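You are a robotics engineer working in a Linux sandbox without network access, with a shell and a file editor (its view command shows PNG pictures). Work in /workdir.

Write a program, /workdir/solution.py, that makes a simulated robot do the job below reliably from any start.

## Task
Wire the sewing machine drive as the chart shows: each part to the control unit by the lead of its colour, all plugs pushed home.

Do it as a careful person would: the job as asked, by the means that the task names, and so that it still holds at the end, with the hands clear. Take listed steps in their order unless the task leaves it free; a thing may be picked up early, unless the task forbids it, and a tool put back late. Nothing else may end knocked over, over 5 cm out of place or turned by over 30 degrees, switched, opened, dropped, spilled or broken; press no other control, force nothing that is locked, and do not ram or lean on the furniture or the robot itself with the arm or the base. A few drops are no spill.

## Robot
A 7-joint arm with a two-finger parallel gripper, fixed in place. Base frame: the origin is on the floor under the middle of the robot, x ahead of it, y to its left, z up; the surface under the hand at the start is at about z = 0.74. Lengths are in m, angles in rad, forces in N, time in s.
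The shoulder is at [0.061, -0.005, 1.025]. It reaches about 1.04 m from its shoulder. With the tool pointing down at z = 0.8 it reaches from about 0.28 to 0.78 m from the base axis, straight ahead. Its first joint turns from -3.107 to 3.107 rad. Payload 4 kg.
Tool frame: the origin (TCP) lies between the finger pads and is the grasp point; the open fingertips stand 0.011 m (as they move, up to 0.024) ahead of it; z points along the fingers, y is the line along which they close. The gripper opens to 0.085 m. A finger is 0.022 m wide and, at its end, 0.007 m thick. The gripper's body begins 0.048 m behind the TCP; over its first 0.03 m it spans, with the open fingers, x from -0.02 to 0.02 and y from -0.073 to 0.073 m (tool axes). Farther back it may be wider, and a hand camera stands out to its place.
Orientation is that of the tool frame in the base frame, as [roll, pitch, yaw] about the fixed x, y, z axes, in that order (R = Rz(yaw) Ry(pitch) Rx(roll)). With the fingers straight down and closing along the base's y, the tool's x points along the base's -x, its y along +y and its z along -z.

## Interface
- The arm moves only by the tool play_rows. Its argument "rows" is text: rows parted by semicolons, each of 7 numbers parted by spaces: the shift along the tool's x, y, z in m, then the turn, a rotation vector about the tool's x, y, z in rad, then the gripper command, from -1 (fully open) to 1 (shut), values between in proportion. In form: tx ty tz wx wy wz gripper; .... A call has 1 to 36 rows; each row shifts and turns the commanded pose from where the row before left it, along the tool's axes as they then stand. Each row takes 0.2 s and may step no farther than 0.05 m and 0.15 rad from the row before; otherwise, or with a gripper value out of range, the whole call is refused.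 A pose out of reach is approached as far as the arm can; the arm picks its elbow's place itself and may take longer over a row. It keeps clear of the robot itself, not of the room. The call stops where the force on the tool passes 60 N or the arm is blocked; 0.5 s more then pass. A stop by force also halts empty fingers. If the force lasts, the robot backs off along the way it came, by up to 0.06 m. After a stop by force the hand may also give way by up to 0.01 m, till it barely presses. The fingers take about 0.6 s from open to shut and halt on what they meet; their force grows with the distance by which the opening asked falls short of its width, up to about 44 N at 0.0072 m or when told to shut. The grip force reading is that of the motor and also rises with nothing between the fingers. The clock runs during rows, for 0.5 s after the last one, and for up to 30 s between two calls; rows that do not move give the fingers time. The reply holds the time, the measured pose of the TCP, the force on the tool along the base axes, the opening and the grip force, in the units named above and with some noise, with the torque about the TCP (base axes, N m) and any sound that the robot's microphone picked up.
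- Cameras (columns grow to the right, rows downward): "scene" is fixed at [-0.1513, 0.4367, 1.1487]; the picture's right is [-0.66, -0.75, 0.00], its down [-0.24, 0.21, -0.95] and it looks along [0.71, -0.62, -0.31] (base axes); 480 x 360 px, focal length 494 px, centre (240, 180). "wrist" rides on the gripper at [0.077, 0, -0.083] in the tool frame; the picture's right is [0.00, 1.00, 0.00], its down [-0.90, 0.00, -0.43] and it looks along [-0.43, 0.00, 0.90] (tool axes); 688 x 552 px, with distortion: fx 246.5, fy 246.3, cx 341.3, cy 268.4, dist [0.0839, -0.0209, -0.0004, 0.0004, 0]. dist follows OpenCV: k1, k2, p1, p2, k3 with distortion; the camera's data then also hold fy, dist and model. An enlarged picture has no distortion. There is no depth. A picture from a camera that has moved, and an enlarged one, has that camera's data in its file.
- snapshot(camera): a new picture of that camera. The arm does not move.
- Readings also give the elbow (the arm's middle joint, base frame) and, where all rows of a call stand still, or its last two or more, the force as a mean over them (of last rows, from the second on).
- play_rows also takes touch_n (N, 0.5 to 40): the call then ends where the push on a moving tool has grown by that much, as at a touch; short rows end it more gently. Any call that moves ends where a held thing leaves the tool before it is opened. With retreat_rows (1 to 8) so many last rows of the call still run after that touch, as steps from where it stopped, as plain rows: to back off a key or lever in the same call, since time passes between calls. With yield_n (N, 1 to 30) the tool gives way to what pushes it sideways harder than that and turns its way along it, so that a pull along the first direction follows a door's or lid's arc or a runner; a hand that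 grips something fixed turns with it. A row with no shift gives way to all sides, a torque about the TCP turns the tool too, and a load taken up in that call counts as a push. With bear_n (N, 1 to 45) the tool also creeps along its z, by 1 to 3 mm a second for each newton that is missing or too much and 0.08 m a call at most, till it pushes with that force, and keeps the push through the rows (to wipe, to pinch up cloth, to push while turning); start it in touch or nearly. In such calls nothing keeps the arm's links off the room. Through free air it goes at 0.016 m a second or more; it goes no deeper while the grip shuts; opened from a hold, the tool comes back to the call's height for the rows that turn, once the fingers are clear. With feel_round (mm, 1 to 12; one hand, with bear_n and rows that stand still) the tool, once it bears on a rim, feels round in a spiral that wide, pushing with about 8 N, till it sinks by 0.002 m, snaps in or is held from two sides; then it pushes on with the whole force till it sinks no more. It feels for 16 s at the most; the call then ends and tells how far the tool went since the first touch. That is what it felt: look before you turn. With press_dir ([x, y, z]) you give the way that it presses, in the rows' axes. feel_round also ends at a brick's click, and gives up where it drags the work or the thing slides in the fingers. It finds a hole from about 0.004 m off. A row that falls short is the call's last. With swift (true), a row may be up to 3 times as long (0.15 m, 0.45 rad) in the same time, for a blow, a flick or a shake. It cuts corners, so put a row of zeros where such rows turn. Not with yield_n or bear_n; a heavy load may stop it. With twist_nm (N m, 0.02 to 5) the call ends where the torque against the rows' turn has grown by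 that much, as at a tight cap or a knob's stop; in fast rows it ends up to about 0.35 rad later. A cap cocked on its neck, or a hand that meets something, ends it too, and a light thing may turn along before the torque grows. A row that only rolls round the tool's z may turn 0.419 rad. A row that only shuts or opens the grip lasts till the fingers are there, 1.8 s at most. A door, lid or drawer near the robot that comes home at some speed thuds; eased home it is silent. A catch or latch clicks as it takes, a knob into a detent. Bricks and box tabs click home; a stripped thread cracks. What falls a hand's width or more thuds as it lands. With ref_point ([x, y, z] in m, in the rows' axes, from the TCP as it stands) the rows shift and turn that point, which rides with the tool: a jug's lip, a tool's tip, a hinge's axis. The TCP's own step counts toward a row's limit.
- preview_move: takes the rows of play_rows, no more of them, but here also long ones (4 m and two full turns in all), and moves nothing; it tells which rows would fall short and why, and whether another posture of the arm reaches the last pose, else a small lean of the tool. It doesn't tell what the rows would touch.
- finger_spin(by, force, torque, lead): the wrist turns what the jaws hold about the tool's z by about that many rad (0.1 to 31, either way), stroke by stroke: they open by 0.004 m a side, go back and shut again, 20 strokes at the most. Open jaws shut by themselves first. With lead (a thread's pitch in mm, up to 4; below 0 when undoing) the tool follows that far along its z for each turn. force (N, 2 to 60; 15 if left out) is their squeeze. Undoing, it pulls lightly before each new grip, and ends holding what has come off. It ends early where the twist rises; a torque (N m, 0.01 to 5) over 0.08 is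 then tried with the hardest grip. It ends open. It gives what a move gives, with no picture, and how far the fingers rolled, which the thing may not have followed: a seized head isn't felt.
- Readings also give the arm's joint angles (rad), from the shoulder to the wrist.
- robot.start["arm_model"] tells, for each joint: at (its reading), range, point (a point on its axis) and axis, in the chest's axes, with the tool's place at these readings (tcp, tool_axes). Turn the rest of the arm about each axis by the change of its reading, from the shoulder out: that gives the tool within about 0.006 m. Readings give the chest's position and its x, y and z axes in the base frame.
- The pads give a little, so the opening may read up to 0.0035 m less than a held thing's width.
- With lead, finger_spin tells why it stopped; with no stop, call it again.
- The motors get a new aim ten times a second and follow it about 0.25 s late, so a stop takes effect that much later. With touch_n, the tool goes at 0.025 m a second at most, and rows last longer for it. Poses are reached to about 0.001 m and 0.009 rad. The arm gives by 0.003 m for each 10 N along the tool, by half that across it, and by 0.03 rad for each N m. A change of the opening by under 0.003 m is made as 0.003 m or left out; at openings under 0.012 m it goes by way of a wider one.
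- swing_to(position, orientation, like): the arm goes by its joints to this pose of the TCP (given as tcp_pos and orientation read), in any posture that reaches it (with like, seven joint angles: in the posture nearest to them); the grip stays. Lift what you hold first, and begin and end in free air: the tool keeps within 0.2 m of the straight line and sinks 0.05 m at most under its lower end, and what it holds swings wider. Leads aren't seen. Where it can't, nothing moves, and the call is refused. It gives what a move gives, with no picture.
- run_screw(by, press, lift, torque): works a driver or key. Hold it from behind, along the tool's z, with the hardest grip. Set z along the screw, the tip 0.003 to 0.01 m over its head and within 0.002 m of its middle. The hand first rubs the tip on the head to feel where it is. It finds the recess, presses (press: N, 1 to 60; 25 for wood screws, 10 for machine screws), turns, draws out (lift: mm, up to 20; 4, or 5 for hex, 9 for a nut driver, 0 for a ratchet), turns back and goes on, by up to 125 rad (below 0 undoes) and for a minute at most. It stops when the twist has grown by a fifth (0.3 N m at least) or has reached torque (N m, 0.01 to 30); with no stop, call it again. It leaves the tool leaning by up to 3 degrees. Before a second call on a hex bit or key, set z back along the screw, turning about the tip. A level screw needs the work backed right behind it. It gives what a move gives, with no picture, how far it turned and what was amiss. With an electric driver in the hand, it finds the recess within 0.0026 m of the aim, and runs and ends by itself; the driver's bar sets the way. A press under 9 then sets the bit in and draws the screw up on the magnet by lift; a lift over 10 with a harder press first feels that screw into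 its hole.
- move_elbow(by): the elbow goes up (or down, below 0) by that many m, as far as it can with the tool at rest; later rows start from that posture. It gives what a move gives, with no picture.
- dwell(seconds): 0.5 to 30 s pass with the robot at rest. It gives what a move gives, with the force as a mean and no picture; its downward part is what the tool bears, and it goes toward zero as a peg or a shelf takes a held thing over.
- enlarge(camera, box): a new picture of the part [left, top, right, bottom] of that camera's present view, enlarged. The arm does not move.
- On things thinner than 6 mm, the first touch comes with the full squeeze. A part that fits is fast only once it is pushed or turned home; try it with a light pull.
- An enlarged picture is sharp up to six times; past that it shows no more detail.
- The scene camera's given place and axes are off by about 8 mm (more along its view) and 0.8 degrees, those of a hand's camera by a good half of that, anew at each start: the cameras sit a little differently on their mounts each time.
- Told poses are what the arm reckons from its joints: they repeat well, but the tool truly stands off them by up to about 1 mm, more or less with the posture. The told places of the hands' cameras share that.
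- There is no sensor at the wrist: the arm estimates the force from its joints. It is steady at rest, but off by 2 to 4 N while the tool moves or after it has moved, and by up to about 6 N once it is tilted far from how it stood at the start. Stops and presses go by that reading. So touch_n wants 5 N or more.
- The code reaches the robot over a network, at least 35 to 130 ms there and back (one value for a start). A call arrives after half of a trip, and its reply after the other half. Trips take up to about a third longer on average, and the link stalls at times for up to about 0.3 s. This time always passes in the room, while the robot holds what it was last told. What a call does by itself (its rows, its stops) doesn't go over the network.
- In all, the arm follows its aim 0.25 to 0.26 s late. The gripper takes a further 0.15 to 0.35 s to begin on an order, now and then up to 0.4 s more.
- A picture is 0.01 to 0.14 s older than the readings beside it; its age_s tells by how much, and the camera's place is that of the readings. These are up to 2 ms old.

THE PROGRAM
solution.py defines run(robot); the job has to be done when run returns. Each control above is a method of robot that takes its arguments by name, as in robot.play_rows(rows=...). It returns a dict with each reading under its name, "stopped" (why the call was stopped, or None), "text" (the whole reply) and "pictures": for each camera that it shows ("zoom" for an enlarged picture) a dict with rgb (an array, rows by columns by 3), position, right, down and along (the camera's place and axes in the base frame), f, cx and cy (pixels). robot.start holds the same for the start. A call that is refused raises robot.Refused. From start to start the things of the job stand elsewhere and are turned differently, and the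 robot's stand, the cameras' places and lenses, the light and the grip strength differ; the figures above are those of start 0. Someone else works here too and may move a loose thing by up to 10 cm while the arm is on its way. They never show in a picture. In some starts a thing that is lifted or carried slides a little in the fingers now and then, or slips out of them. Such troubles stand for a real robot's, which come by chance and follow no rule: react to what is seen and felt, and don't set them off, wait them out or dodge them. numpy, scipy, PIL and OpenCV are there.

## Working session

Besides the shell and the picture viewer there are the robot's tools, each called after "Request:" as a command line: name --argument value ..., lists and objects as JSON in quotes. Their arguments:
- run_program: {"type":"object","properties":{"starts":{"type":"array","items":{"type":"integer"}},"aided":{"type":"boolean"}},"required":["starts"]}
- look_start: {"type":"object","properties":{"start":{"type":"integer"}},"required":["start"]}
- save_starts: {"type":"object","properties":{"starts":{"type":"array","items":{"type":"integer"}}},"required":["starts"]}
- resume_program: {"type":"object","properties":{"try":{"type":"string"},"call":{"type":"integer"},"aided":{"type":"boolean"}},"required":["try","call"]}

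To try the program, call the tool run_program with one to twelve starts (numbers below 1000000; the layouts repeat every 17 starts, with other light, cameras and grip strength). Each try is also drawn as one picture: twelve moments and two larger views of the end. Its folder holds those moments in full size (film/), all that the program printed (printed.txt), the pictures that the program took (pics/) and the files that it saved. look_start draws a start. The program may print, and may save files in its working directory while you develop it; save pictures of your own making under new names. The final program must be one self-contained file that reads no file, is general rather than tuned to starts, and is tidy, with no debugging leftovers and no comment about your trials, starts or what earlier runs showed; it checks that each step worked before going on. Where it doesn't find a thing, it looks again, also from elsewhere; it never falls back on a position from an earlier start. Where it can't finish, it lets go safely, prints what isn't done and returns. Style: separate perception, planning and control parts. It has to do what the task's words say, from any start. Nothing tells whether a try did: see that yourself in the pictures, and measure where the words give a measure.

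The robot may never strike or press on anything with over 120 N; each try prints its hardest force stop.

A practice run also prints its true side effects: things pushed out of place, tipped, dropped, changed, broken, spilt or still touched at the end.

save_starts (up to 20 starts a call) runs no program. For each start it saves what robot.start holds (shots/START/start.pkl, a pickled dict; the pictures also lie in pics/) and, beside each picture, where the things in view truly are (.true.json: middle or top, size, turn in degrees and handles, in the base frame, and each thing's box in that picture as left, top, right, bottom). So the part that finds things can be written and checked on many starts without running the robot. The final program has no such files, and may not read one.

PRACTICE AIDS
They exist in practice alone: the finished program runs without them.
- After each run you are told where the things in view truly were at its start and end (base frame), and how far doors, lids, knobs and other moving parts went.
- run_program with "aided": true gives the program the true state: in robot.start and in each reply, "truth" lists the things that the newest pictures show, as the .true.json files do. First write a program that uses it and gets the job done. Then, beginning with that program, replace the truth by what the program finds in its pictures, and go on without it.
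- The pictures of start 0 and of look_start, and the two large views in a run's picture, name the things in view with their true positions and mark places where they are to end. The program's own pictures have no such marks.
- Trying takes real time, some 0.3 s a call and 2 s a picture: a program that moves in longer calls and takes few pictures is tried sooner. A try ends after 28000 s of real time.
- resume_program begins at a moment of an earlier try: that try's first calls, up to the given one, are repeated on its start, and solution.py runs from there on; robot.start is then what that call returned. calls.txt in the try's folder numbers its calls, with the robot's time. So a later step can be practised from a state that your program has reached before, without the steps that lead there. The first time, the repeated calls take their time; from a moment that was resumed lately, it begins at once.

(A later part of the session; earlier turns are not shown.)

```bash
cd /workdir && ls && wc -l src/* && cat build.sh && cat dev/hook.py && cat src/a_base.py src/b1_view.py
```

```text
__pycache__
build.sh
dev
pics
runs
shots
solution.py
src
start0
  124 src/a_base.py
   85 src/b1_view.py
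  142 src/b2_labels.py
  310 src/b3_plugs.py
   51 src/c1_views.py
  205 src/c2_grasp.py
  144 src/d_arm.py
   62 src/e1_sockets.py
  283 src/e2_job.py
 1406 total
#!/bin/bash
# build.sh [extra files appended for practice]
cd /workdir; cat src/[a-z]*.py "$@" > solution.py; python -m py_compile solution.py


import builtins, pickle, time, traceback
_log = open("log.txt", "w", buffering=1)
def log(*a):
    np.set_printoptions(suppress=True, linewidth=220, precision=4)
    builtins.print(*a, file=_log)
_n = [0, 0]
def keep(s):
    im = np.where(s.bare[..., None], np.uint8([60, 80, 100]), np.uint8([0, 0, 0]))
    for c, k in dict(white=(255, 255, 255), green=(0, 200, 0), blue=(255, 120, 40), yellow=(0, 230, 230), red=(40, 40, 255)).items():
        im[s.leads[c]] = k
    for ps in s.plugs.values():
        for p in ps:
            q = [((s.row.to_local(p.to_parent([x, 0, 0]))[:2] - [s.DEPTHS[0], s.SIDES[0]]) * 1000)[::-1].astype(int).tolist() for x in (-0.01, 0.035)]
            cv2.arrowedLine(im, q[0], q[1], (255, 0, 255), 2)
    cv2.imwrite("map%02d.png" % _n[0], im[::-1, ::-1]); log("   map", _n[0]); _n[0] += 1
_enlarge = Eye.enlarge
_joints = open("joints.txt", "w", buffering=1)
def _enl(self, box):
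    builtins.print(_n[1], *self.arm.reading["joint angles"], file=_joints)
    log("      [pic %d]" % _n[1]); _n[1] += 1
    return _enlarge(self, box)
Eye.enlarge = _enl
"""Wires the sewing machine drive: each part to the control unit by the lead of its colour.

The hand camera does all the seeing. It is first calibrated on the socket labels. Then, lead by
lead, a plug is found, gripped, measured in the fingers, pushed home and checked.
"""
from dataclasses import dataclass
from functools import cache, cached_property
from itertools import combinations, permutations, product

import cv2
import numpy as np
from scipy.ndimage import gaussian_filter, gaussian_filter1d
from scipy.optimize import least_squares
from scipy.sparse.csgraph import dijkstra, minimum_spanning_tree
from scipy.spatial.transform import Rotation

# --------------------------------------------------------------------------------------------
# The robot and the things of the job (m, rad, N)
# --------------------------------------------------------------------------------------------

UP = np.array([0.0, 0.0, 1.0])
TABLE_Z = 0.74
FULL_OPENING = 0.085
SHOULDER, SHOULDER_Z = np.array([0.06, 0.0]), 1.025
HAND_LENGTH, WRIST_REACH = 0.31, (0.245, 0.725)
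CAMERA_PLACE = np.array([0.077, 0.0, -0.083])
CAMERA_AXES = np.array([[0.0, 1.0, 0.0], [-0.9031, 0.0, -0.4295], [-0.4295, 0.0, 0.9031]]).T

COLOURS = ("green", "blue", "yellow", "white", "red")
SOCKET_HEIGHT = 0.042
LABEL_SIZE = np.array([0.0322, 0.0262])
BODY_LENGTH, BODY_HEIGHT, CORNER_RADIUS = 0.028, 0.013, 0.002
BODY_WIDTH = {"green": 0.016, "blue": 0.013, "yellow": 0.016, "white": 0.013, "red": 0.013}
TIP_LENGTH = {"green": 0.013, "blue": 0.014, "yellow": 0.013, "white": 0.010, "red": 0.010}
CONE_LENGTH, CONE_RADII = 0.010, (0.0045, 0.003)
CABLE_WIDTH, CABLE_LENGTH, CABLE_SPAN = 0.0045, 0.47, 0.38


# --------------------------------------------------------------------------------------------
# Geometry
# --------------------------------------------------------------------------------------------

def direction(heading):
    return np.array([np.cos(heading), np.sin(heading), 0.0])


def wrap(angle):
    return (angle + np.pi) % (2 * np.pi) - np.pi


def turn(rotation_vector):
    return Rotation.from_rotvec(rotation_vector).as_matrix()


def turn_between(a, b):
    """The rotation vector, in the axes of a, that takes the orientation a to b."""
    return Rotation.from_matrix(a.T @ b).as_rotvec()


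def azimuth(point):
    return np.arctan2(point[1] - SHOULDER[1], point[0] - SHOULDER[0])


@dataclass
class Pose:
    """A frame: its origin and its axes (as columns) in a parent frame."""
    p: np.ndarray
    R: np.ndarray

    def __matmul__(self, other):
        return Pose(self.p + self.R @ other.p, self.R @ other.R)

    def inverse(self):
        return Pose(-self.R.T @ self.p, self.R.T)

    def to_parent(self, points):
        return self.p + np.asarray(points) @ self.R.T

    def to_local(self, points):
        return (np.asarray(points) - self.p) @ self.R

    def shifted(self, shift):
        return Pose(self.p + shift, self.R)

    def nudged(self, change):
        """Shifted and turned along its own axes by a vector of six."""
        return self @ Pose(change[:3], turn(change[3:6]))

    @property
    def heading(self):
        return np.arctan2(self.R[1, 0], self.R[0, 0])


def level_pose(point, heading):
    return Pose(np.array(point, float), turn(UP * heading))


def tool_axes(heading, lean=0.0, roll=0.0):
    """Fingers down and leaning towards the heading, with the camera behind them."""
    return turn(UP * heading) @ turn([roll, 0, 0]) @ turn([0, np.pi - lean, 0])


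def ramp(values, low, high):
    return np.clip((values - low) / (high - low), 0, 1)


def heading_and_tilt(pose):
    """Splits a tool pose into the heading that the wrist has wound to and the tilt after it."""
    upright = pose.R @ tool_axes(0).T
    _, _, z, w = Rotation.from_matrix(upright).as_quat()
    middle = azimuth(pose.p) + np.radians(25)
    heading = middle + wrap(2 * np.arctan2(z, w) - middle)
    return heading, turn_between(turn(UP * heading), upright)


def steps_between(start, end, stride):
    """Poses on the straight way to the end; the wrist takes the way round that it is able to."""
    (h0, t0), (h1, t1) = heading_and_tilt(start), heading_and_tilt(end)
    angle = np.hypot(h1 - h0, np.linalg.norm(t1 - t0))
    count = max(1, int(np.ceil(max(np.linalg.norm(end.p - start.p) / stride, angle / 0.13))))
    return [Pose(start.p + s * (end.p - start.p),
                 turn(UP * (h0 + s * (h1 - h0))) @ turn(t0 + s * (t1 - t0)) @ tool_axes(0))
            for s in np.arange(1, count + 1) / count]


# --------------------------------------------------------------------------------------------
# Perception: pictures and colours
# --------------------------------------------------------------------------------------------

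HUES = {"red": (-3, 17, 0.36), "yellow": (54, 17, 0.36), "green": (130, 42, 0.22), "blue": (215, 32, 0.22)}


class View:
    """An undistorted picture and the pose of its camera, corrected by the camera's mount error."""

    def __init__(self, picture, mount):
        self.rgb = np.asarray(picture["rgb"], np.float32)
        self.focal = picture["f"]
        self.centre = np.array([picture["cx"], picture["cy"]])
        axes = np.array([picture["right"], picture["down"], picture["along"]]).T
        self.told = Pose(np.array(picture["position"]), Rotation.from_matrix(axes).as_matrix())
        self.camera = self.told.nudged(mount)

    def project(self, points):
        local = self.camera.to_local(points)
        return local[..., :2] / np.maximum(local[..., 2:], 1e-3) * self.focal + self.centre

    def on_plane(self, pixels, origin, normal):
        flat = (np.asarray(pixels) - self.centre) / self.focal
        rays = np.concatenate([flat, np.ones_like(flat[..., :1])], -1) @ self.camera.R.T
        return self.camera.p + rays * ((origin - self.camera.p) @ normal / (rays @ normal))[..., None]

    def shows(self, points):
        pixels = self.project(points)
        return np.all((pixels > 2) & (pixels < np.array(self.rgb.shape[1::-1]) - 3), axis=-1)

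    def sample(self, points, layer=None):
        return read_pixels(self.rgb if layer is None else layer, self.project(points))

    @cached_property
    def bare(self):
        """Where the picture shows the brown table top."""
        hue, saturation, value = hsv(self.rgb)
        brown = (hue > 14) & (hue < 40) & (saturation > 0.12) & (value > 20)
        return (brown & (saturation > 0.55 * np.median(np.append(saturation[brown], 0.3)))).astype(np.float32)

    @cached_property
    def leads(self):
        """For each colour, where the picture shows it. White is told from the table close by."""
        scale = self.focal / max(self.camera.p[2] - TABLE_Z, 0.1)

        def smooth(layer):
            small = cv2.GaussianBlur(cv2.resize(layer, None, fx=1 / 8, fy=1 / 8, interpolation=cv2.INTER_AREA),
                                     (0, 0), 0.015 * scale / 8)
            return cv2.resize(small + 0.02 * small.mean(), layer.shape[::-1]) + 1e-6

        saturation, blue = hsv(self.rgb)[1], self.rgb[..., 2]
        table_saturation, table_blue = (smooth(layer * self.bare) / smooth(self.bare) for layer in (saturation, blue))
        brighter = (blue - table_blue) / np.clip(255 - table_blue, 10, table_blue + 10)
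        glare = ramp(np.sort(self.rgb, 2)[..., 1], 235, 248)
        square = np.ones((int(0.006 * scale) * 2 + 1,) * 2, np.uint8)
        layers = {colour: colour_match(self.rgb, colour) for colour in HUES}
        for colour, layer in layers.items():
            layers[colour] = np.maximum(layer, glare * cv2.morphologyEx(layer, cv2.MORPH_CLOSE, square))
        layers["white"] = (ramp(1 - saturation / table_saturation, 0.2, 0.4) * ramp(brighter, 0.3, 0.55)
                           * (1 - np.max(list(layers.values()), 0)))
        return layers


def read_pixels(layer, places):
    rows = places.reshape(-1, places.shape[-2], 2).astype(np.float32)
    parts = [cv2.remap(layer, rows[first:first + 30000], None, cv2.INTER_LINEAR, borderMode=cv2.BORDER_REPLICATE)
             for first in range(0, len(rows), 30000)]
    return np.concatenate(parts).reshape(places.shape[:-1] + layer.shape[2:])


def hsv(rgb):
    return np.moveaxis(cv2.cvtColor(rgb + np.float32(3), cv2.COLOR_RGB2HSV), -1, 0)


def colour_match(rgb, colour):
    """How well each pixel has the colour, from 0 to 1. Any pale shade passes for white."""
    hue, saturation, value = hsv(rgb)
    if colour == "white":
        return ramp(-saturation, -0.36, -0.26)
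    middle, reach, least = HUES[colour]
    off = np.abs((hue - middle + 180) % 360 - 180)
    return ramp(reach - off, -3, 3) * ramp(saturation, least - 0.05, least + 0.05) * ramp(value, 20, 35)
```

```bash
cd /workdir && cat src/b3_plugs.py
```

```text
# --------------------------------------------------------------------------------------------
# Perception: the plugs
#
# A plug's pose lies in the middle of its body, with x towards the tip and y along its width.
# --------------------------------------------------------------------------------------------

def plug_likeness(view, colour, centres, headings):
    """For each centre and heading, how much the picture looks like a plug that lies there."""
    own = view.leads[colour]
    maybe = np.maximum(own, 0.5 * np.max([view.leads[other] for other in COLOURS if other != colour], 0))
    end, side = BODY_LENGTH / 2, BODY_WIDTH[colour] / 2
    axes = Rotation.from_rotvec(headings[:, None] * UP).as_matrix()

    def look(layer, places, height=0.0):
        offsets = np.einsum("hij,pj->hpi", axes, [[x, y, height] for x, y in places])
        return view.sample(centres[:, None, None] + offsets, layer)

    def beyond(places):
        return np.minimum(look(own, places, BODY_HEIGHT / 2), look(own, places, -BODY_HEIGHT / 2)).mean(-1)

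    body = look(maybe, [(x, y * (side - 0.0015)) for x in np.linspace(-0.012, 0.012, 5) for y in (-1, 0, 1)])
    tail = look(maybe, [(-end - back, 0) for back in (0.004, 0.009, 0.015)])
    flanks = beyond([(x, y * (side + 0.002)) for x in (-0.01, 0, 0.01) for y in (-1, 1)])
    front = beyond([(end + 0.002, -0.005), (end + 0.002, 0.005), (end + 0.016, 0)])
    shoulders = beyond([(-end - 0.004, y * 0.0065) for y in (-1, 1)])
    return body.mean(-1) + 0.4 * tail.mean(-1) - 0.5 * flanks - 0.5 * front - 0.3 * shoulders


def spot_plugs(view, colour, grid, most=3):
    """Likeness and rough pose of the plugs on a level grid of points 1 mm apart, best first."""
    thick = cv2.blur(view.sample(grid, view.leads[colour]) * view.shows(grid), (11, 11))[::2, ::2]
    order = np.argsort(-thick, axis=None)[:min(1500, (thick > 0.5).sum())]
    if not len(order):
        return []
    centres = grid[::2, ::2].reshape(-1, 3)[order]
    headings = np.radians(np.arange(0, 360, 7.5))
    likeness = plug_likeness(view, colour, centres, headings)
    plugs = []
    while len(plugs) < most and likeness.max() > 0.85:
        place, way = np.unravel_index(likeness.argmax(), likeness.shape)
        plug = level_pose(centres[place], headings[way])
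        plugs.append((likeness.max(), plug))
        along, across, _ = np.abs(plug.to_local(centres)).T
        likeness[(along < 0.024) & (across < 0.0105)] = 0
    return plugs


def level_grid(frame, xs, ys, height=BODY_HEIGHT / 2):
    """Points 1 mm apart in the ranges of a level frame, at this height above the table."""
    x, y = np.meshgrid(np.arange(*xs, 0.001), np.arange(*ys, 0.001), indexing="ij")
    return frame.to_parent(np.stack([x, y, np.full_like(x, TABLE_Z + height - frame.p[2])], -1))


@cache
def plug_surface(colour):
    """Points on the rounded body and on the cone behind it."""
    quarter = np.linspace(0, np.pi / 2, 4)
    corner = np.array([[np.cos(a) * np.cos(b), np.sin(a) * np.cos(b), np.sin(b)] for a in quarter for b in quarter])
    half = np.array([BODY_LENGTH, BODY_WIDTH[colour], BODY_HEIGHT]) / 2
    body = ((half - CORNER_RADIUS + CORNER_RADIUS * corner) * CORNERS[:, None]).reshape(-1, 3)
    cone = [[-half[0] - back, radius * np.cos(a), radius * np.sin(a)]
            for back, radius in zip((0, CONE_LENGTH), CONE_RADII) for a in np.radians(np.arange(0, 360, 15))]
    return body, np.array(cone)


def outline(view, colour, plug):
    """Points of the plug, in its own frame, on its outline in this view, and the outward normals there."""
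    parts = plug_surface(colour)
    pixels = [view.project(plug.to_parent(part)).astype(np.float32) for part in parts]
    hulls = [cv2.convexHull(part, returnPoints=False)[:, 0] for part in pixels]
    points, normals = [], []
    for this, other in ((0, 1), (1, 0)):
        ring = np.append(hulls[this], hulls[this][0])
        sides = np.diff(pixels[this][ring], axis=0)
        lengths = np.linalg.norm(sides, axis=1) + 1e-6
        marks = np.append(0, np.cumsum(lengths))
        for mark in np.linspace(0, marks[-1], (80, 30)[this], endpoint=False):
            i = np.searchsorted(marks, mark, "right") - 1
            share = (mark - marks[i]) / lengths[i]
            pixel = pixels[this][ring[i]] + share * sides[i]
            if cv2.pointPolygonTest(pixels[other][hulls[other]], pixel.tolist(), True) < -2:
                points.append((1 - share) * parts[this][ring[i]] + share * parts[this][ring[i + 1]])
                normals.append(sides[i, ::-1] * [1, -1] / lengths[i])
    return np.array(points), np.array(normals)


def match_outline(view, colour, plug, reach):
    """Looks across the outline for the place where the plug's colour ends."""
    points, normals = outline(view, colour, plug)
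    pixels = view.project(plug.to_parent(points))
    scale = view.focal / view.camera.to_local(plug.p)[2]
    step = max(0.35, 0.00006 * scale)
    offsets = np.arange(-reach * scale / step - 8, reach * scale / step + 9) * step
    lines = pixels[:, None] + offsets[None, :, None] * normals[:, None]
    shifts = [normals[:, None, ::-1] * [1, -1] * 3 * step * k for k in (-1, 0, 1)]
    rgb, match = (np.mean([read_pixels(layer, lines + shift) for shift in shifts], 0)
                  for layer in (view.rgb, view.leads[colour]))
    change = np.linalg.norm(gaussian_filter1d(rgb, 2, axis=1, order=1), axis=2)
    strength = change[:, 8:-8] * np.clip(match[:, 2:-14] - match[:, 14:-2], 0, 1)
    window = strength.argmax(1)[:, None] + np.arange(3, 14)
    weights = np.take_along_axis(change, window, 1)
    weights = np.clip(weights - 0.5 * weights.max(1, keepdims=True), 1e-9, None)
    edges = pixels + normals * ((weights * offsets[window]).sum(1) / weights.sum(1))[:, None]
    found = (strength.max(1) > 0.8) & view.shows(plug.to_parent(points))
    return points[found], normals[found] / scale, edges[found], len(points)


def fit_plug(views, colour, guess, slack, reaches=(0.003, 0.0015, 0.0008, 0.0004)):
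    """The pose whose outline fits the views, and the least share of the outline that a view bears out.

    slack tells how far the pose is likely to be from the guess, along and about the guess's axes:
    as six numbers, or as rows of six if the plug can only move in some ways. The camera's places
    may disagree a little between the views.
    """
    ways = np.diag(slack) if np.ndim(slack) == 1 else np.array(slack)

    def poses(x):
        plug = guess.nudged(x[:len(ways)] @ ways)
        return [plug] + [plug.shifted(0.0004 * shift) for shift in x[len(ways):].reshape(-1, 3)]

    def gaps(x):
        return [((view.project(plug.to_parent(points)) - edges) * normals).sum(1)
                for view, plug, (points, normals, edges, _) in zip(views, poses(x), matches)]

    def errors(x, scale):
        misfit = np.concatenate(gaps(x)) / scale
        return np.append(np.sign(misfit) * np.sqrt(np.log1p(misfit ** 2)), x)

    change = np.zeros(len(ways) + 3 * len(views) - 3)
    for reach in reaches:
        matches = [match_outline(view, colour, plug, reach) for view, plug in zip(views, poses(change))]
        change = least_squares(errors, change, x_scale="jac", max_nfev=15, args=(0.2 * reach,)).x
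    support = min(np.sum(np.abs(gap) < 0.00035) / match[3] for gap, match in zip(gaps(change), matches))
    return poses(change)[0], support


def is_seated(view, plug, seated):
    """Whether this rough find is really one of the plugs in the sockets, seen against the table."""
    for other in seated:
        along, across, _ = other.to_local(view.on_plane(view.project(plug.p), other.p, UP))
        if -0.028 < along < 0.04 and abs(across) < (0.018 if along > 0.01 else 0.008):
            return True
    return False


def plug_near(view, colour, guess, seated, radius=0.035):
    """The rough pose of the loose plug that this view shows nearest to the guess, or None."""
    grid = level_grid(level_pose(guess.p, guess.heading), (-radius, radius), (-radius, radius), guess.p[2] - TABLE_Z)
    found = [(likeness, plug) for likeness, plug in spot_plugs(view, colour, grid)
             if likeness > 1.0 and not is_seated(view, plug, seated)]

    def doubt(item):
        likeness, plug = item
        return np.linalg.norm(plug.p - guess.p) + 0.01 * abs(wrap(plug.heading - guess.heading)) - 0.06 * likeness

    return min(found, key=doubt)[1] if found else None


def crossing_point(views, points):
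    """The point nearest to the lines of sight through these points."""
    sights = [(point - view.camera.p) / np.linalg.norm(point - view.camera.p) for view, point in zip(views, points)]
    across = [np.eye(3) - np.outer(sight, sight) for sight in sights]
    return np.linalg.solve(sum(across), sum(matrix @ point for matrix, point in zip(across, points)))


def measure_plug(views, colour, guess, seated):
    """The full pose of a lying plug from two close views, or None if they don't agree on it."""
    starts = [guess.p]
    other = plug_near(views[1], colour, guess, seated)
    if other is not None:
        starts.append(crossing_point(views, [guess.p, other.p]))
    rolls = (0, np.pi / 2) if BODY_WIDTH[colour] > BODY_HEIGHT else (0,)
    fits = [fit_plug(views, colour, Pose(start, guess.R @ turn([roll, 0, 0])), [0.01, 0.01, 0.004, 0.15, 0.15, 0.2])
            for start in starts for roll in rolls]
    plug, support = max(fits, key=lambda fit: fit[1])
    log("   measure", colour, np.array([fit[1] for fit in fits]).round(2), plug.p, np.degrees(Rotation.from_matrix(plug.R).as_euler("xyz")).round(1))
    return plug if support > 0.35 else None


def held_edges(view, colour, plug):
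    """Groups of edges that show between the fingers: points in the plug's frame, normals in the picture."""
    points, normals = outline(view, colour, plug)
    on_cone = points[:, 0] < -BODY_LENGTH / 2 - 0.001
    groups = [(points[part], normals[part]) for part in (
        normals[:, 1] > 0.5, (normals[:, 1] < -0.5) & ~on_cone, on_cone & (np.abs(normals[:, 1]) < 0.5))]
    angles = np.radians(np.linspace(25, 155, 12))
    rim = np.stack([np.zeros(12), np.cos(angles), np.sin(angles)], 1) * CONE_RADII[1] - [0.0247, 0, 0]
    along = np.gradient(view.project(plug.to_parent(rim)), axis=0)
    return groups + [(rim, along[:, ::-1] * [1, -1] / np.linalg.norm(along, axis=1, keepdims=True))]


def measure_held_plug(view, colour, tool, expected):
    """The pose of the plug in the tool's frame, or None.

    The pads leave it free only to slide and pitch, and its distance from the camera doesn't show.
    Its colour is of little use in the shade of the fingers, so plain edges are matched.
    """
    guess = tool @ expected
    x, _, z = guess.to_local(view.camera.p) / np.linalg.norm(view.camera.p - guess.p)
    slides, sides, pitches = (grid.ravel() for grid in np.meshgrid(
        np.arange(-60, 61) * 0.00012, np.arange(-2, 3) * 0.00025, np.radians(np.arange(-20, 21))))
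    shifts = np.stack([z * slides, sides, -x * slides], 1)
    turns = Rotation.from_rotvec(pitches[:, None] * [0, 1, 0]).as_matrix()
    shade = np.log(view.rgb + 15)
    right, down = (gaussian_filter(shade, (2, 2, 0), order=order) for order in ((0, 1, 0), (1, 0, 0)))
    moments = np.dstack([(a * b).sum(2) for a, b in ((right, right), (right, down), (down, down))])
    faint = 4 * np.median(moments[..., 0] + moments[..., 2]) + 1e-5
    scores = []
    for points, normals in held_edges(view, colour, guess):
        if len(points):
            seen = view.sample(guess.to_parent(np.einsum("nij,pj->npi", turns, points) + shifts[:, None]), moments)
            across = np.abs((seen * np.stack([normals[:, 0] ** 2, 2 * normals.prod(1), normals[:, 1] ** 2], 1)).sum(2))
            total = seen[..., 0] + seen[..., 2]
            scores.append(((across / (total + faint)) ** 2 * (across / (across + 30 * faint)) ** 0.25).mean(1))
    score = np.mean(scores, 0) - 10 * np.abs(slides) - 0.3 * np.abs(pitches)
    best = score.argmax()
    log("   held %.2f" % score[best], np.array(scores)[:, best].round(2), "slide %.1f side %.1f pitch %.0f" % (slides[best] * 1000, sides[best] * 1000, np.degrees(pitches[best])))
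    return expected @ Pose(shifts[best], turns[best]) if score[best] > 0.27 else None


def measure_gap(view, colour, socket):
    """How far the plug in this socket stands out from home, or None if there is none."""
    slack = [0.01, 0.0004, 0.0002, 0.02, 0.01, 0.02]
    for out in (0, 0.005, 0.01):
        plug, support = fit_plug([view], colour, seated_pose(socket).shifted(-out * socket.R[:, 0]), slack)
        log("   gap", out, round(support, 2), (seated_pose(socket).to_local(plug.p) * 1000).round(1))
        if support > 0.35:
            return -seated_pose(socket).to_local(plug.p)[0]
    return None


def cable_spots(view, colour, around):
    """Poses along the straight stretches of this cable near a place, headed about like that place."""
    grid = level_grid(around, (-0.035, 0.035), (-0.035, 0.035), CABLE_WIDTH / 2)[::2, ::2].reshape(-1, 3)
    centres = grid[view.sample(grid, view.leads[colour]) * view.shows(grid) > 0.5]
    headings = around.heading + np.radians(np.arange(-90, 90, 7.5))
    axes = Rotation.from_rotvec(headings[:, None] * UP).as_matrix()

    def along(side):
        offsets = np.einsum("hij,pj->hpi", axes, [[x, side, 0] for x in np.linspace(-0.012, 0.012, 9)])
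        return view.sample(centres[:, None, None] + offsets, view.leads[colour]).mean(-1)

    spots = []
    if len(centres):
        likeness = (along(-0.001) + along(0.001) - along(-0.0045) - along(0.0045)) / 2
        while likeness.max() > 0.7:
            place, way = np.unravel_index(likeness.argmax(), likeness.shape)
            spots.append(level_pose(centres[place], headings[way]))
            likeness[np.linalg.norm(centres - centres[place], axis=1) < 0.006] = 0
    return spots


class Survey:
    """A map of the table in front of the devices, with the loose plugs on it."""

    DEPTHS, SIDES = (-0.40, 0.0), (-0.65, 0.65)

    def __init__(self, views, row, filled):
        self.row = row
        self.grid = level_grid(row, self.DEPTHS, self.SIDES, 0.003)
        distances = [np.where(view.shows(self.grid), np.linalg.norm(self.grid - view.camera.p, axis=2), np.inf)
                     for view in views]
        nearest, seen = np.argmin(distances, 0), np.isfinite(np.min(distances, 0))

        def stitch(layers):
            return seen & (np.choose(nearest, [v.sample(self.grid, layer) for v, layer in zip(views, layers)]) > 0.5)

        self.bare = stitch([view.bare for view in views])
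        self.leads = {colour: stitch([view.leads[colour] for view in views]) for colour in COLOURS}
        self.edge = self.DEPTHS[0] + 0.001 * np.argmax(self.bare.sum(1) > 0.5 * np.maximum(seen.sum(1), 200))
        self.on_table = row.to_local(self.grid)[..., 0] > self.edge + 0.008
        self.plugs = {colour: self._plugs(views, colour, filled) for colour in COLOURS}

    def _plugs(self, views, colour, filled):
        seated = [seated_pose(socket) for (name, _), socket in filled.items() if name == colour]
        grid = level_grid(self.row, (self.edge - 0.02, 0.0), self.SIDES)
        found = []
        for view in views if len(seated) < 2 else []:
            for likeness, rough in spot_plugs(view, colour, grid, 4):
                if likeness < 1.05 or is_seated(view, rough, seated):
                    continue
                if view.shows(rough.to_parent(CORNERS * [0.025, 0.01, 0.007])).all():
                    plug, support = fit_plug([view], colour, rough, [0.01, 0.01, 0.0003, 0.03, 0.03, 0.3])
                    found.append((likeness + support, plug))
        plugs = []
        for rating, plug in sorted(found, key=lambda item: -item[0]):
            if rating > 1.45 and all(np.linalg.norm(plug.p - other.p) > 0.012 for other in plugs):
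                plugs.append(level_pose(plug.p, plug.heading))
        return plugs[:2 - len(seated)]

    def lying_over(self, colour):
        """The colours of the leads that cross on top of this one."""
        disc = cv2.getStructuringElement(cv2.MORPH_ELLIPSE, (11, 11))
        bridged = cv2.morphologyEx(self.leads[colour].astype(np.uint8), cv2.MORPH_CLOSE, disc) > self.leads[colour]
        return {other for other in COLOURS if other != colour and (bridged & self.leads[other] & self.on_table).sum() > 6}

    def cable(self, colour, start):
        """Places on the table that this lead covers, headed away from the start, and how far along it they lie."""
        _, parts, stats, _ = cv2.connectedComponentsWithStats((self.leads[colour] & self.on_table).astype(np.uint8))
        covered = (parts > 0) & (stats[parts, cv2.CC_STAT_AREA] > 90)
        points = np.vstack([start, self.grid[::3, ::3][covered[::3, ::3]][:2000]])
        spans = np.linalg.norm(points[:, None, :2] - points[None, :, :2], axis=2)
        links = np.maximum(minimum_spanning_tree(spans).toarray(), spans * (spans < 0.012))
        lengths, previous = dijkstra(links, directed=False, indices=0, return_predecessors=True)
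        previous = np.maximum(previous, 0)
        ways = points - points[previous[previous]]
        return [(level_pose(point, np.arctan2(way[1], way[0])), length)
                for point, way, length in zip(points[1:], ways[1:], lengths[1:]) if length < 1]
```

```bash
cd /workdir && cat src/b2_labels.py src/c1_views.py src/c2_grasp.py
```

```text
# --------------------------------------------------------------------------------------------
# Perception: the sockets, by their coloured labels
#
# The pose of a face or a socket has x into the device, y to the left and z up.
# --------------------------------------------------------------------------------------------

def label_blobs(view):
    """Colour and place of every coloured patch that has the size of a label."""
    blobs = []
    for colour in ("green", "blue", "yellow", "red"):
        count, parts = cv2.connectedComponents((colour_match(view.rgb, colour) > 0.5).astype(np.uint8))
        for part in np.flatnonzero(np.bincount(parts.ravel(), minlength=count) > 25)[1:]:
            pixels = np.argwhere(parts == part)[:, ::-1].astype(float)
            centre = view.on_plane(pixels.mean(0), UP * (TABLE_Z + SOCKET_HEIGHT), UP)
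            sight = centre - view.camera.p
            facing = level_pose(centre, np.arctan2(sight[1], sight[0]))
            _, width, height = np.ptp(facing.to_local(view.on_plane(pixels, centre, facing.R[:, 0])), axis=0)
            if 0.012 < width < 0.045 and 0.018 < height < 0.08 and np.linalg.norm(sight) < 0.9:
                blobs.append((colour, centre))
    return blobs


def find_control_unit(views):
    """The rough pose of the face on which labels of all colours stand side by side, or None."""
    blobs = []
    for colour, centre in (blob for view in views for blob in label_blobs(view)):
        if all(np.linalg.norm(centre - other) > 0.02 for _, other in blobs):
            blobs.append((colour, centre))
    colours = np.array([colour for colour, _ in blobs])
    centres = np.array([centre for _, centre in blobs])
    best, most = None, 0
    for a in centres:
        for b in centres:
            face = level_pose((a + b) / 2, np.arctan2(b[1] - a[1], b[0] - a[0]) - np.pi / 2)
            if not 0.11 < np.linalg.norm(b - a) < 0.2 or face.R[:, 0] @ direction(azimuth(face.p)) < 0.5:
                continue
            depth, side, _ = face.to_local(centres).T
            in_row = np.abs(depth) < 0.007
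            on_unit = in_row & (np.abs(side) < np.linalg.norm(b - a) / 2 + 0.01)
            support = in_row.sum() + np.linalg.norm(b - a)
            if len(set(colours[on_unit])) == 4 and support > most:
                slope, offset = np.polyfit(side[in_row], depth[in_row], 1)
                best, most = face.nudged(np.array([offset, 0, 0, 0, 0, -slope])), support
    return best


def face_points(face, sides, heights):
    return face.p + sides[None, :, None] * face.R[:, 1] + heights[:, None, None] * UP


def scan_face(view, face, half_width, half_height=0.016):
    """Colour and pose of each label, a bright field in a dark frame, near this place on a face."""
    cell, band = 0.0004, 4
    sides = np.arange(-half_width - 0.019, half_width + 0.019, cell)
    heights = np.arange(-half_height - 0.016, half_height + 0.016, cell)
    points = face_points(face, sides, heights)
    picture = view.sample(points)
    value = np.log(picture.max(2) + 20)
    half_x, half_y = np.round(LABEL_SIZE / cell / 2).astype(int)
    upright, level = cv2.blur(value, (band - 1, 2 * half_y - 9)), cv2.blur(value, (2 * half_x - 9, band - 1))
    steps = [np.roll(strip, sign * (half - band // 2), axis) - np.roll(strip, sign * (half + band // 2), axis)
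             for strip, half, axis in ((upright, half_x, 1), (level, half_y, 0)) for sign in (-1, 1)]
    score = (np.min(steps, 0) + np.mean(steps, 0)) / 2 * (np.min(steps, 0) > 0.08) * view.shows(points)
    score[:, np.abs(sides) > half_width] = 0
    score[np.abs(heights) > half_height] = 0
    labels = []
    while score.max() > 0.25:
        row, column = np.unravel_index(score.argmax(), score.shape)
        score[:, max(0, column - 2 * half_x):column + 2 * half_x] = 0
        field = picture[row - half_y + band:row + half_y - band, column - half_x + band:column + half_x - band]
        shares = {colour: colour_match(field, colour).mean() for colour in COLOURS}
        colour = max(shares, key=shares.get)
        if shares[colour] > 0.5:
            labels.append((colour, Pose(points[row, column], face.R)))
    return labels


def label_edges(view, label):
    """Pixels on the four edges of a label's field, and each edge's outward way in the label's axes."""
    pixels, outward = [], []
    across = np.arange(-0.0016, 0.00161, 0.0001)
    half = np.array([0, *LABEL_SIZE]) / 2
    for normal in np.array([[0, 1, 0], [0, -1, 0], [0, 0, 1], [0, 0, -1]], float):
        along = np.abs(normal[[0, 2, 1]])
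        lines = normal * (half + across[None, :, None]) + along * half * np.linspace(-0.85, 0.85, 10)[:, None, None]
        value = np.mean([view.sample(label.to_parent(lines + along * shift)).max(2)
                         for shift in np.linspace(-0.0008, 0.0008, 7)], 0)
        for line, fall in zip(lines, -gaussian_filter1d(value, 1.5, axis=1, order=1)):
            weight = np.clip(fall - 0.4 * fall.max(), 0, None)
            if fall.max() > 2 and weight[0] == weight[-1] == 0:
                pixels.append(view.project(label.to_parent(weight @ line / weight.sum())))
                outward.append(normal)
    return np.array(pixels).reshape(-1, 2), np.array(outward).reshape(-1, 3)


def edge_errors(view, label, edges):
    """How far, in mm, the edges that were seen lie outside those of a label with this pose."""
    pixels, outward = edges
    local = label.to_local(view.on_plane(pixels, label.p, label.R[:, 0]))
    return 1000 * ((local * outward).sum(1) - np.abs(outward[:, 1:]) @ LABEL_SIZE / 2)


def calibrate(views, face):
    """The camera's mount error and the control unit's sockets that best explain all the views."""
    sightings = [(view, colour, label, label_edges(view, label))
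                 for view in views for colour, label in scan_face(view, face, 0.12, 0.025)]
    seen = [[label.p for _, name, label, _ in sightings if name == colour] for colour in COLOURS]
    if min(map(len, seen)) < 2 or len(sightings) < 20:
        return None

    def sockets(x):
        return {colour: level_pose(x[7 + 3 * i:10 + 3 * i], x[6]) for i, colour in enumerate(COLOURS)}

    def errors(x):
        poses = sockets(x)
        for view in views:
            view.camera = view.told.nudged(x[:6])
        return np.concatenate([edge_errors(view, poses[colour], edges) for view, colour, _, edges in sightings])

    guess = np.concatenate([np.zeros(6), [face.heading], *(np.median(places, 0) for places in seen)])
    fit = least_squares(errors, guess, loss="soft_l1", f_scale=0.1, x_scale="jac")
    if np.median(np.abs(fit.fun)) > 0.25:
        return None
    return fit.x[:6], sockets(fit.x)


def measure_socket(view, socket, colour):
    """The exact pose of a socket from one close view, or None if its label isn't there."""
    found = [label for name, label in scan_face(view, socket, 0.012) if name == colour]
    if not found:
        return None
    socket = found[0]
    for _ in range(2):
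        edges = label_edges(view, socket)
        if len(edges[0]) < 28:
            return None
        fit = least_squares(lambda x: edge_errors(view, level_pose(x[:3], x[3]), edges),
                            [*socket.p, socket.heading], loss="soft_l1", f_scale=0.05, x_scale="jac")
        socket = level_pose(fit.x[:3], fit.x[3])
    return socket


# --------------------------------------------------------------------------------------------
# Planning: where the hand may be and where it looks from
#
# The row's frame lies on the table under the middle of the control unit's face.
# --------------------------------------------------------------------------------------------

LEAN = np.radians(15)
IN_HAND = Pose(np.array([-0.002, 0.0, 0.021]), tool_axes(0, LEAN).T)
CALIBRATION_VIEWS = [(0, 20, 0, 0.27), (-35, 20, 0, 0.25), (-20, 30, 15, 0.21), (0, 5, 25, 0.24),
                     (0, 33, 0, 0.22), (0, 5, -25, 0.24), (20, 30, -15, 0.21), (35, 20, 0, 0.25)]


def hand_points(opening):
    """Corners of the fingers, the gripper's body and the camera, in the tool's frame."""
    half = opening / 2
    boxes = [(-0.011, 0.011, half + 0.007, 0.024), (-0.011, 0.011, half + 0.013, 0.008),
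             (-0.012, 0.012, half + 0.027, -0.02), (-0.02, 0.02, half + 0.045, -0.048),
             (-0.02, 0.02, 0.073, -0.07), (-0.055, -0.033, 0.015, -0.085), (0.069, 0.097, 0.016, -0.085),
             (-0.038, 0.038, 0.038, -0.10), (-0.04, 0.08, 0.048, -0.14), (-0.045, 0.045, 0.045, -0.22)]
    return np.array([[x, side * y, z] for back, front, y, z in boxes for x in (back, front) for side in (-1, 1)])


def room_to_devices(tool, opening, row):
    """How far the hand stays in front of the devices, whose upper parts stand back."""
    depth, _, height = row.to_local(tool.to_parent(hand_points(opening))).T
    return np.min(np.interp(height, [0.095, 0.1, 0.15, 0.16, 0.28, 0.29], [0, 0.012, 0.012, 0.022, 0.022, 1]) - depth)


def meets_plugs(tool, opening, seated):
    """Whether the fingers or their knuckles would touch one of the plugs in the sockets."""
    spine = np.arange(-0.035, 0.02, 0.006)[:, None] * [1, 0, 0]
    x, y, z = tool.to_local(np.reshape([plug.to_parent(spine) for plug in seated], (-1, 3))).T
    reach = opening / 2 + np.interp(-z, [-0.024, -0.008, 0.02, 0.048], [0.007, 0.013, 0.027, 0.045])
    return np.any((np.abs(x) < 0.021) & (np.abs(y) < reach + 0.009) & (z < 0.033))


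def viewpoint(target, axes, distance, above_fingers=0.0):
    """The tool pose that puts the target at this distance, so many rad above the picture's middle."""
    sight = CAMERA_AXES @ [0, -np.sin(above_fingers), np.cos(above_fingers)]
    return Pose(target - axes @ (CAMERA_PLACE + distance * sight), axes)


def seated_pose(socket):
    return Pose(socket.to_parent([-BODY_LENGTH / 2, 0, 0]), socket.R)


def socket_viewpoint(socket):
    """Close to the pose in which the hand will hold the plug there, so that both share their errors."""
    return (seated_pose(socket) @ IN_HAND.inverse()).shifted(socket.R @ [-0.02, 0, 0.02])


def at_height(tool, height):
    """The pose, raised so that the tool stands at least this high above the table."""
    return tool.shifted(UP * max(0, TABLE_Z + height - tool.p[2]))


def survey_viewpoint(row, side):
    return kept_clear(viewpoint(row.to_parent([-0.17, side, 0]), tool_axes(row.heading), 0.34, 0.3), 0.03, row, 0.02)


def out_of_reach(tool, margin=0.0):
    """The level shift that would bring the wrist within the arm's reach."""
    wrist = tool.to_parent([0, 0, -HAND_LENGTH])
    outward = wrist[:2] - SHOULDER
    nearest, farthest = np.sqrt(np.maximum(np.add(WRIST_REACH, [margin, -margin]) ** 2 - (wrist[2] - SHOULDER_Z) ** 2, 0))
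    radius = np.linalg.norm(outward)
    return np.append(outward * (np.clip(radius, nearest, farthest) / radius - 1), 0)


def kept_clear(tool, opening, row, margin):
    """The pose, drawn within the arm's reach and back from the devices."""
    tool = tool.shifted(out_of_reach(tool, margin))
    return tool.shifted(row.R[:, 0] * min(0, room_to_devices(tool, opening, row) - margin))


def clear_route(start, waypoints, opening, row):
    """The way through the waypoints, with a margin to all limits that narrows only at its ends."""
    poses = [start]
    for waypoint in waypoints:
        poses += steps_between(poses[-1], waypoint, 0.03)
    margins = [min(0.02, *(0.3 * np.linalg.norm(pose.p - end.p) for end in (start, poses[-1]))) for pose in poses]
    return [kept_clear(pose, opening, row, margin) for pose, margin in zip(poses[1:-1], margins[1:])] + poses[-1:]


def close_viewpoints(thing, lean, above_fingers, opening, row):
    """Poses to look at a thing on the table from, best first: those with the hand headed like it."""
    across = np.copysign(np.pi / 2, wrap(thing.heading - row.heading))
    choices = []
    for rank, heading in enumerate((thing.heading, row.heading + across, row.heading - across, row.heading)):
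        wanted = viewpoint(thing.p, tool_axes(heading, lean), 0.195, above_fingers)
        tool = kept_clear(wanted, opening, row, 0.008)
        choices.append((np.linalg.norm(tool.p - wanted.p) + 0.025 * rank, tool))
    return [tool for _, tool in sorted(choices, key=lambda choice: choice[0])]


def on_leash(route, anchor, span):
    """The route, lowered or drawn in wherever the cable behind the hand wouldn't reach from the anchor."""
    def tail(tool):
        return (tool @ IN_HAND).to_parent([-0.045, 0, 0]) - anchor.to_parent([-0.045, 0, 0])

    span = max(span, *(np.linalg.norm(tail(end)[:2]) + 0.004 for end in (route[0], route[-1])))
    leashed = []
    for tool in route:
        reach = tail(tool)
        flat = min(np.linalg.norm(reach[:2]), span - 0.004)
        allowed = np.append(reach[:2] * flat / np.linalg.norm(reach[:2]), min(reach[2], np.sqrt(span ** 2 - flat ** 2)))
        leashed.append(tool.shifted(allowed - reach))
    return leashed


# --------------------------------------------------------------------------------------------
# Planning: grips, and what to do next
# --------------------------------------------------------------------------------------------

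@dataclass
class Grasp:
    thing: Pose
    tool: Pose
    opening: float
    cost: float
    fit_to_insert: bool


def obstruction(view, colour, plug=None):
    """How much each pixel is in the fingers' way: plugs more than cables, and most what lies on this plug."""
    layer = np.max(list(view.leads.values()), 0)
    size = int(0.009 * view.focal / (view.camera.p[2] - TABLE_Z))
    own = np.zeros(layer.shape, np.uint8)
    if plug is not None:
        tip = CORNERS * [TIP_LENGTH[colour] / 2, 0.006, 0.005] + [(BODY_LENGTH + TIP_LENGTH[colour]) / 2, 0, 0]
        for part in (*plug_surface(colour), tip):
            pixels = view.project(plug.to_parent(part * [1, 1.15, 1]))
            cv2.fillConvexPoly(own, cv2.convexHull(pixels.astype(np.int32)), 1)
    layer = layer * (1 - own)
    thick = cv2.morphologyEx(layer, cv2.MORPH_OPEN, cv2.getStructuringElement(cv2.MORPH_ELLIPSE, (size, size)))
    thick = cv2.dilate(thick, np.ones((size // 3, size // 3), np.uint8)) * layer
    foreign = np.max([view.leads[other] for other in HUES if other != colour], 0)
    return layer + 4 * thick, 4 * foreign * own


def grasps_at(thing, width, axes, cost, fit_to_insert, view, obstacles, row, seated):
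    """The grips with the fingers so turned that are free of the devices, priced by what lies under them."""
    tool = Pose(thing.p - axes @ IN_HAND.p, axes)
    foot = level_pose(thing.p, thing.heading)
    beside, on_top = obstacles
    for gap, surcharge in ((0.005, 0), (0.0028, 10)):
        opening = width + 2 * gap
        tool = tool.shifted(UP * max(0, TABLE_Z + 0.001 - tool.to_parent(hand_points(opening))[:, 2].min()))
        if (room_to_devices(tool, opening, row) > 0.002 and not meets_plugs(tool, opening, seated)
                and not out_of_reach(tool).any()):
            strips = [(beside, sorted((side * (width / 2 + 0.001), side * (opening / 2 + 0.008)))) for side in (-1, 1)]
            clutter = sum(view.sample(level_grid(foot, (-0.013, 0.0135), sides, thing.p[2] - TABLE_Z), layer).sum()
                          for layer, sides in strips + [(on_top, (-width / 2, width / 2))])
            yield Grasp(thing, tool, opening, cost + surcharge + clutter, fit_to_insert)


def lies_on_side(colour, plug):
    return abs(plug.R[2, 1]) > 0.7 and BODY_WIDTH[colour] > BODY_HEIGHT


def plug_grasps(view, colour, plug, row, seated):
    """Ways to grip the plug. Only some of them let the hand put it into a socket."""
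    on_side = lies_on_side(colour, plug)
    width = BODY_HEIGHT if on_side else BODY_WIDTH[colour]
    pitch = np.clip(-np.arcsin(plug.R[2, 0]), -0.25, 0.25)
    obstacles = obstruction(view, colour, plug)
    grasps = []
    for about, lean, roll in product((0, np.pi), (LEAN, 0), np.radians([0, -11, 11, -22, 22])):
        axes = tool_axes(plug.heading + about, lean - pitch * np.cos(about), roll)
        for shift in np.array([0, -3, -6, -9, -13, -17, 5, 10, 15]) / 1000:
            direct = about == 0 and lean == LEAN and -0.0095 < shift <= 0 and abs(roll) < 0.25 and not on_side
            cost = 1500 * abs(shift) + 100 * abs(roll) + (0 if direct else 110 + 5 * about)
            spot = plug.shifted(shift * plug.R[:, 0])
            grasps += grasps_at(spot, width, axes, cost, direct, view, obstacles, row, seated)
    return grasps


def way_out(view, plug):
    """How far to slide the plug along itself before lifting it, so that no cable rides up on it."""
    layer = np.max(list(view.leads.values()), 0)

    def crossed(along):
        return all(view.sample(level_grid(level_pose(plug.p, plug.heading), along, sides, 0.01), layer).sum() > 8
                   for sides in ((-0.015, -0.011), (0.011, 0.015)))

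    return -0.03 if crossed((0.01, 0.03)) else 0.04 if crossed((-0.045, -0.012)) else 0.0


def cable_grasps(view, colour, around, row, seated):
    """Ways to grip the cable near a place."""
    obstacles = obstruction(view, colour)
    grasps = []
    for spot, about, roll in product(cable_spots(view, colour, around), (0, np.pi), np.radians([0, -20, 20])):
        cost = 1000 * np.linalg.norm(spot.p - around.p) + 100 * abs(roll) + 5 * about
        axes = tool_axes(spot.heading + about, 0, roll)
        grasps += grasps_at(spot, CABLE_WIDTH + 0.003, axes, cost, False, view, obstacles, row, seated)
    return grasps


def free_place(survey, plug, anchor, span, least_move=0.04):
    """A pose near by where the plug can lie with room for the fingers on both sides."""
    room = cv2.distanceTransform(survey.bare.astype(np.uint8), cv2.DIST_L2, 5) / 1000
    depth, side, _ = np.moveaxis(survey.row.to_local(survey.grid), -1, 0)
    away = np.linalg.norm(survey.grid[..., :2] - plug.p[:2], axis=2)
    cost = (away + 6 * np.clip(0.035 - room, 0, None) + 3 * np.clip(least_move - away, 0, None)
            + 3 * np.clip(depth + 0.1, 0, None) + 3 * np.clip(survey.edge + 0.1 - depth, 0, None)
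            + 3 * np.clip(np.abs(side) - 0.36, 0, None))
    if anchor is not None:
        cost += 10 * np.clip(np.linalg.norm(survey.grid - anchor.to_parent([-0.045, 0, 0]), axis=2) - span, 0, None)
    place = survey.grid.reshape(-1, 3)[cost.argmin()]
    off = wrap(plug.heading - survey.row.heading)
    return level_pose([*place[:2], TABLE_Z + BODY_HEIGHT / 2], plug.heading - np.clip(off - np.clip(off, -1.6, 1.6), -0.8, 0.8))


def covering(sockets, colour, plugs):
    """How badly this lead, once it is wired, will lie on or between these plugs."""
    first, second = (socket for key, socket in sockets.items() if key[0] == colour)
    ends = np.array([first.to_parent([-0.038, 0, 0]), second.to_parent([-0.038, 0, 0])])
    depth = np.sqrt(CABLE_LENGTH ** 2 - np.sum((ends[1] - ends[0]) ** 2)) / 2.1
    share = np.linspace(0, 1, 60)[:, None]
    loop = (ends[0] + share * (ends[1] - ends[0]) - 4 * depth * share * (1 - share) * first.R[:, 0])[:, :2]
    loop = np.vstack([first.p[:2], loop, second.p[:2]]).astype(np.float32)
    inside = np.array([cv2.pointPolygonTest(loop, plug.p[:2].tolist(), True) for plug in plugs])
    return np.sum(1 - ramp(np.abs(inside), 0.02, 0.06)) + (len(set(inside > 0)) == 2) + 0.1 * np.sum(inside > 0)


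def next_lead(survey, sockets, filled, setbacks):
    """The lead to work on: one that is half done, else the first in the order with the least tangling."""
    empty = {colour: sum(key[0] == colour and key not in filled for key in sockets) for colour in COLOURS}
    waiting = [colour for colour in COLOURS if empty[colour]]
    over = {colour: survey.lying_over(colour) for colour in waiting}
    harm = {(early, late): covering(sockets, early, survey.plugs[late]) + 1.5 * (late in over[early])
            + 6 * (empty[late] < empty[early]) + 1.5 * max(0, setbacks[early] - setbacks[late] - 3)
            for early, late in permutations(waiting, 2)}
    order = min(permutations(waiting), key=lambda order: sum(harm[pair] for pair in combinations(order, 2)))
    log("   order", *order, {c: o for c, o in over.items() if o})
    return order[0]


def next_plug(survey, sockets, empty, tries):
    """Which of a lead's empty sockets to fill next, and the plug to take for it if one is in sight.

    The inner plug goes first, unless the outer one could then be pushed off the table. The plugs
    keep their left and right, and so the cable keeps its own bend.
    """
    row = survey.row
    plugs = sorted(survey.plugs[empty[0][0]], key=lambda plug: -row.to_local(plug.p)[0])
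    if not plugs:
        return empty[0], None
    if len(plugs) == 1:
        return min(empty, key=lambda key: np.linalg.norm(sockets[key].p - plugs[0].p)), plugs[0]
    plug = plugs.pop((int(row.to_local(plugs[1].p)[0] < survey.edge + 0.105) + tries // 2) % 2)
    leftward = -plug.to_local(plugs[0].p)[1]
    return max(empty, key=lambda key: leftward * row.to_local(sockets[key].p)[1]), plug
```

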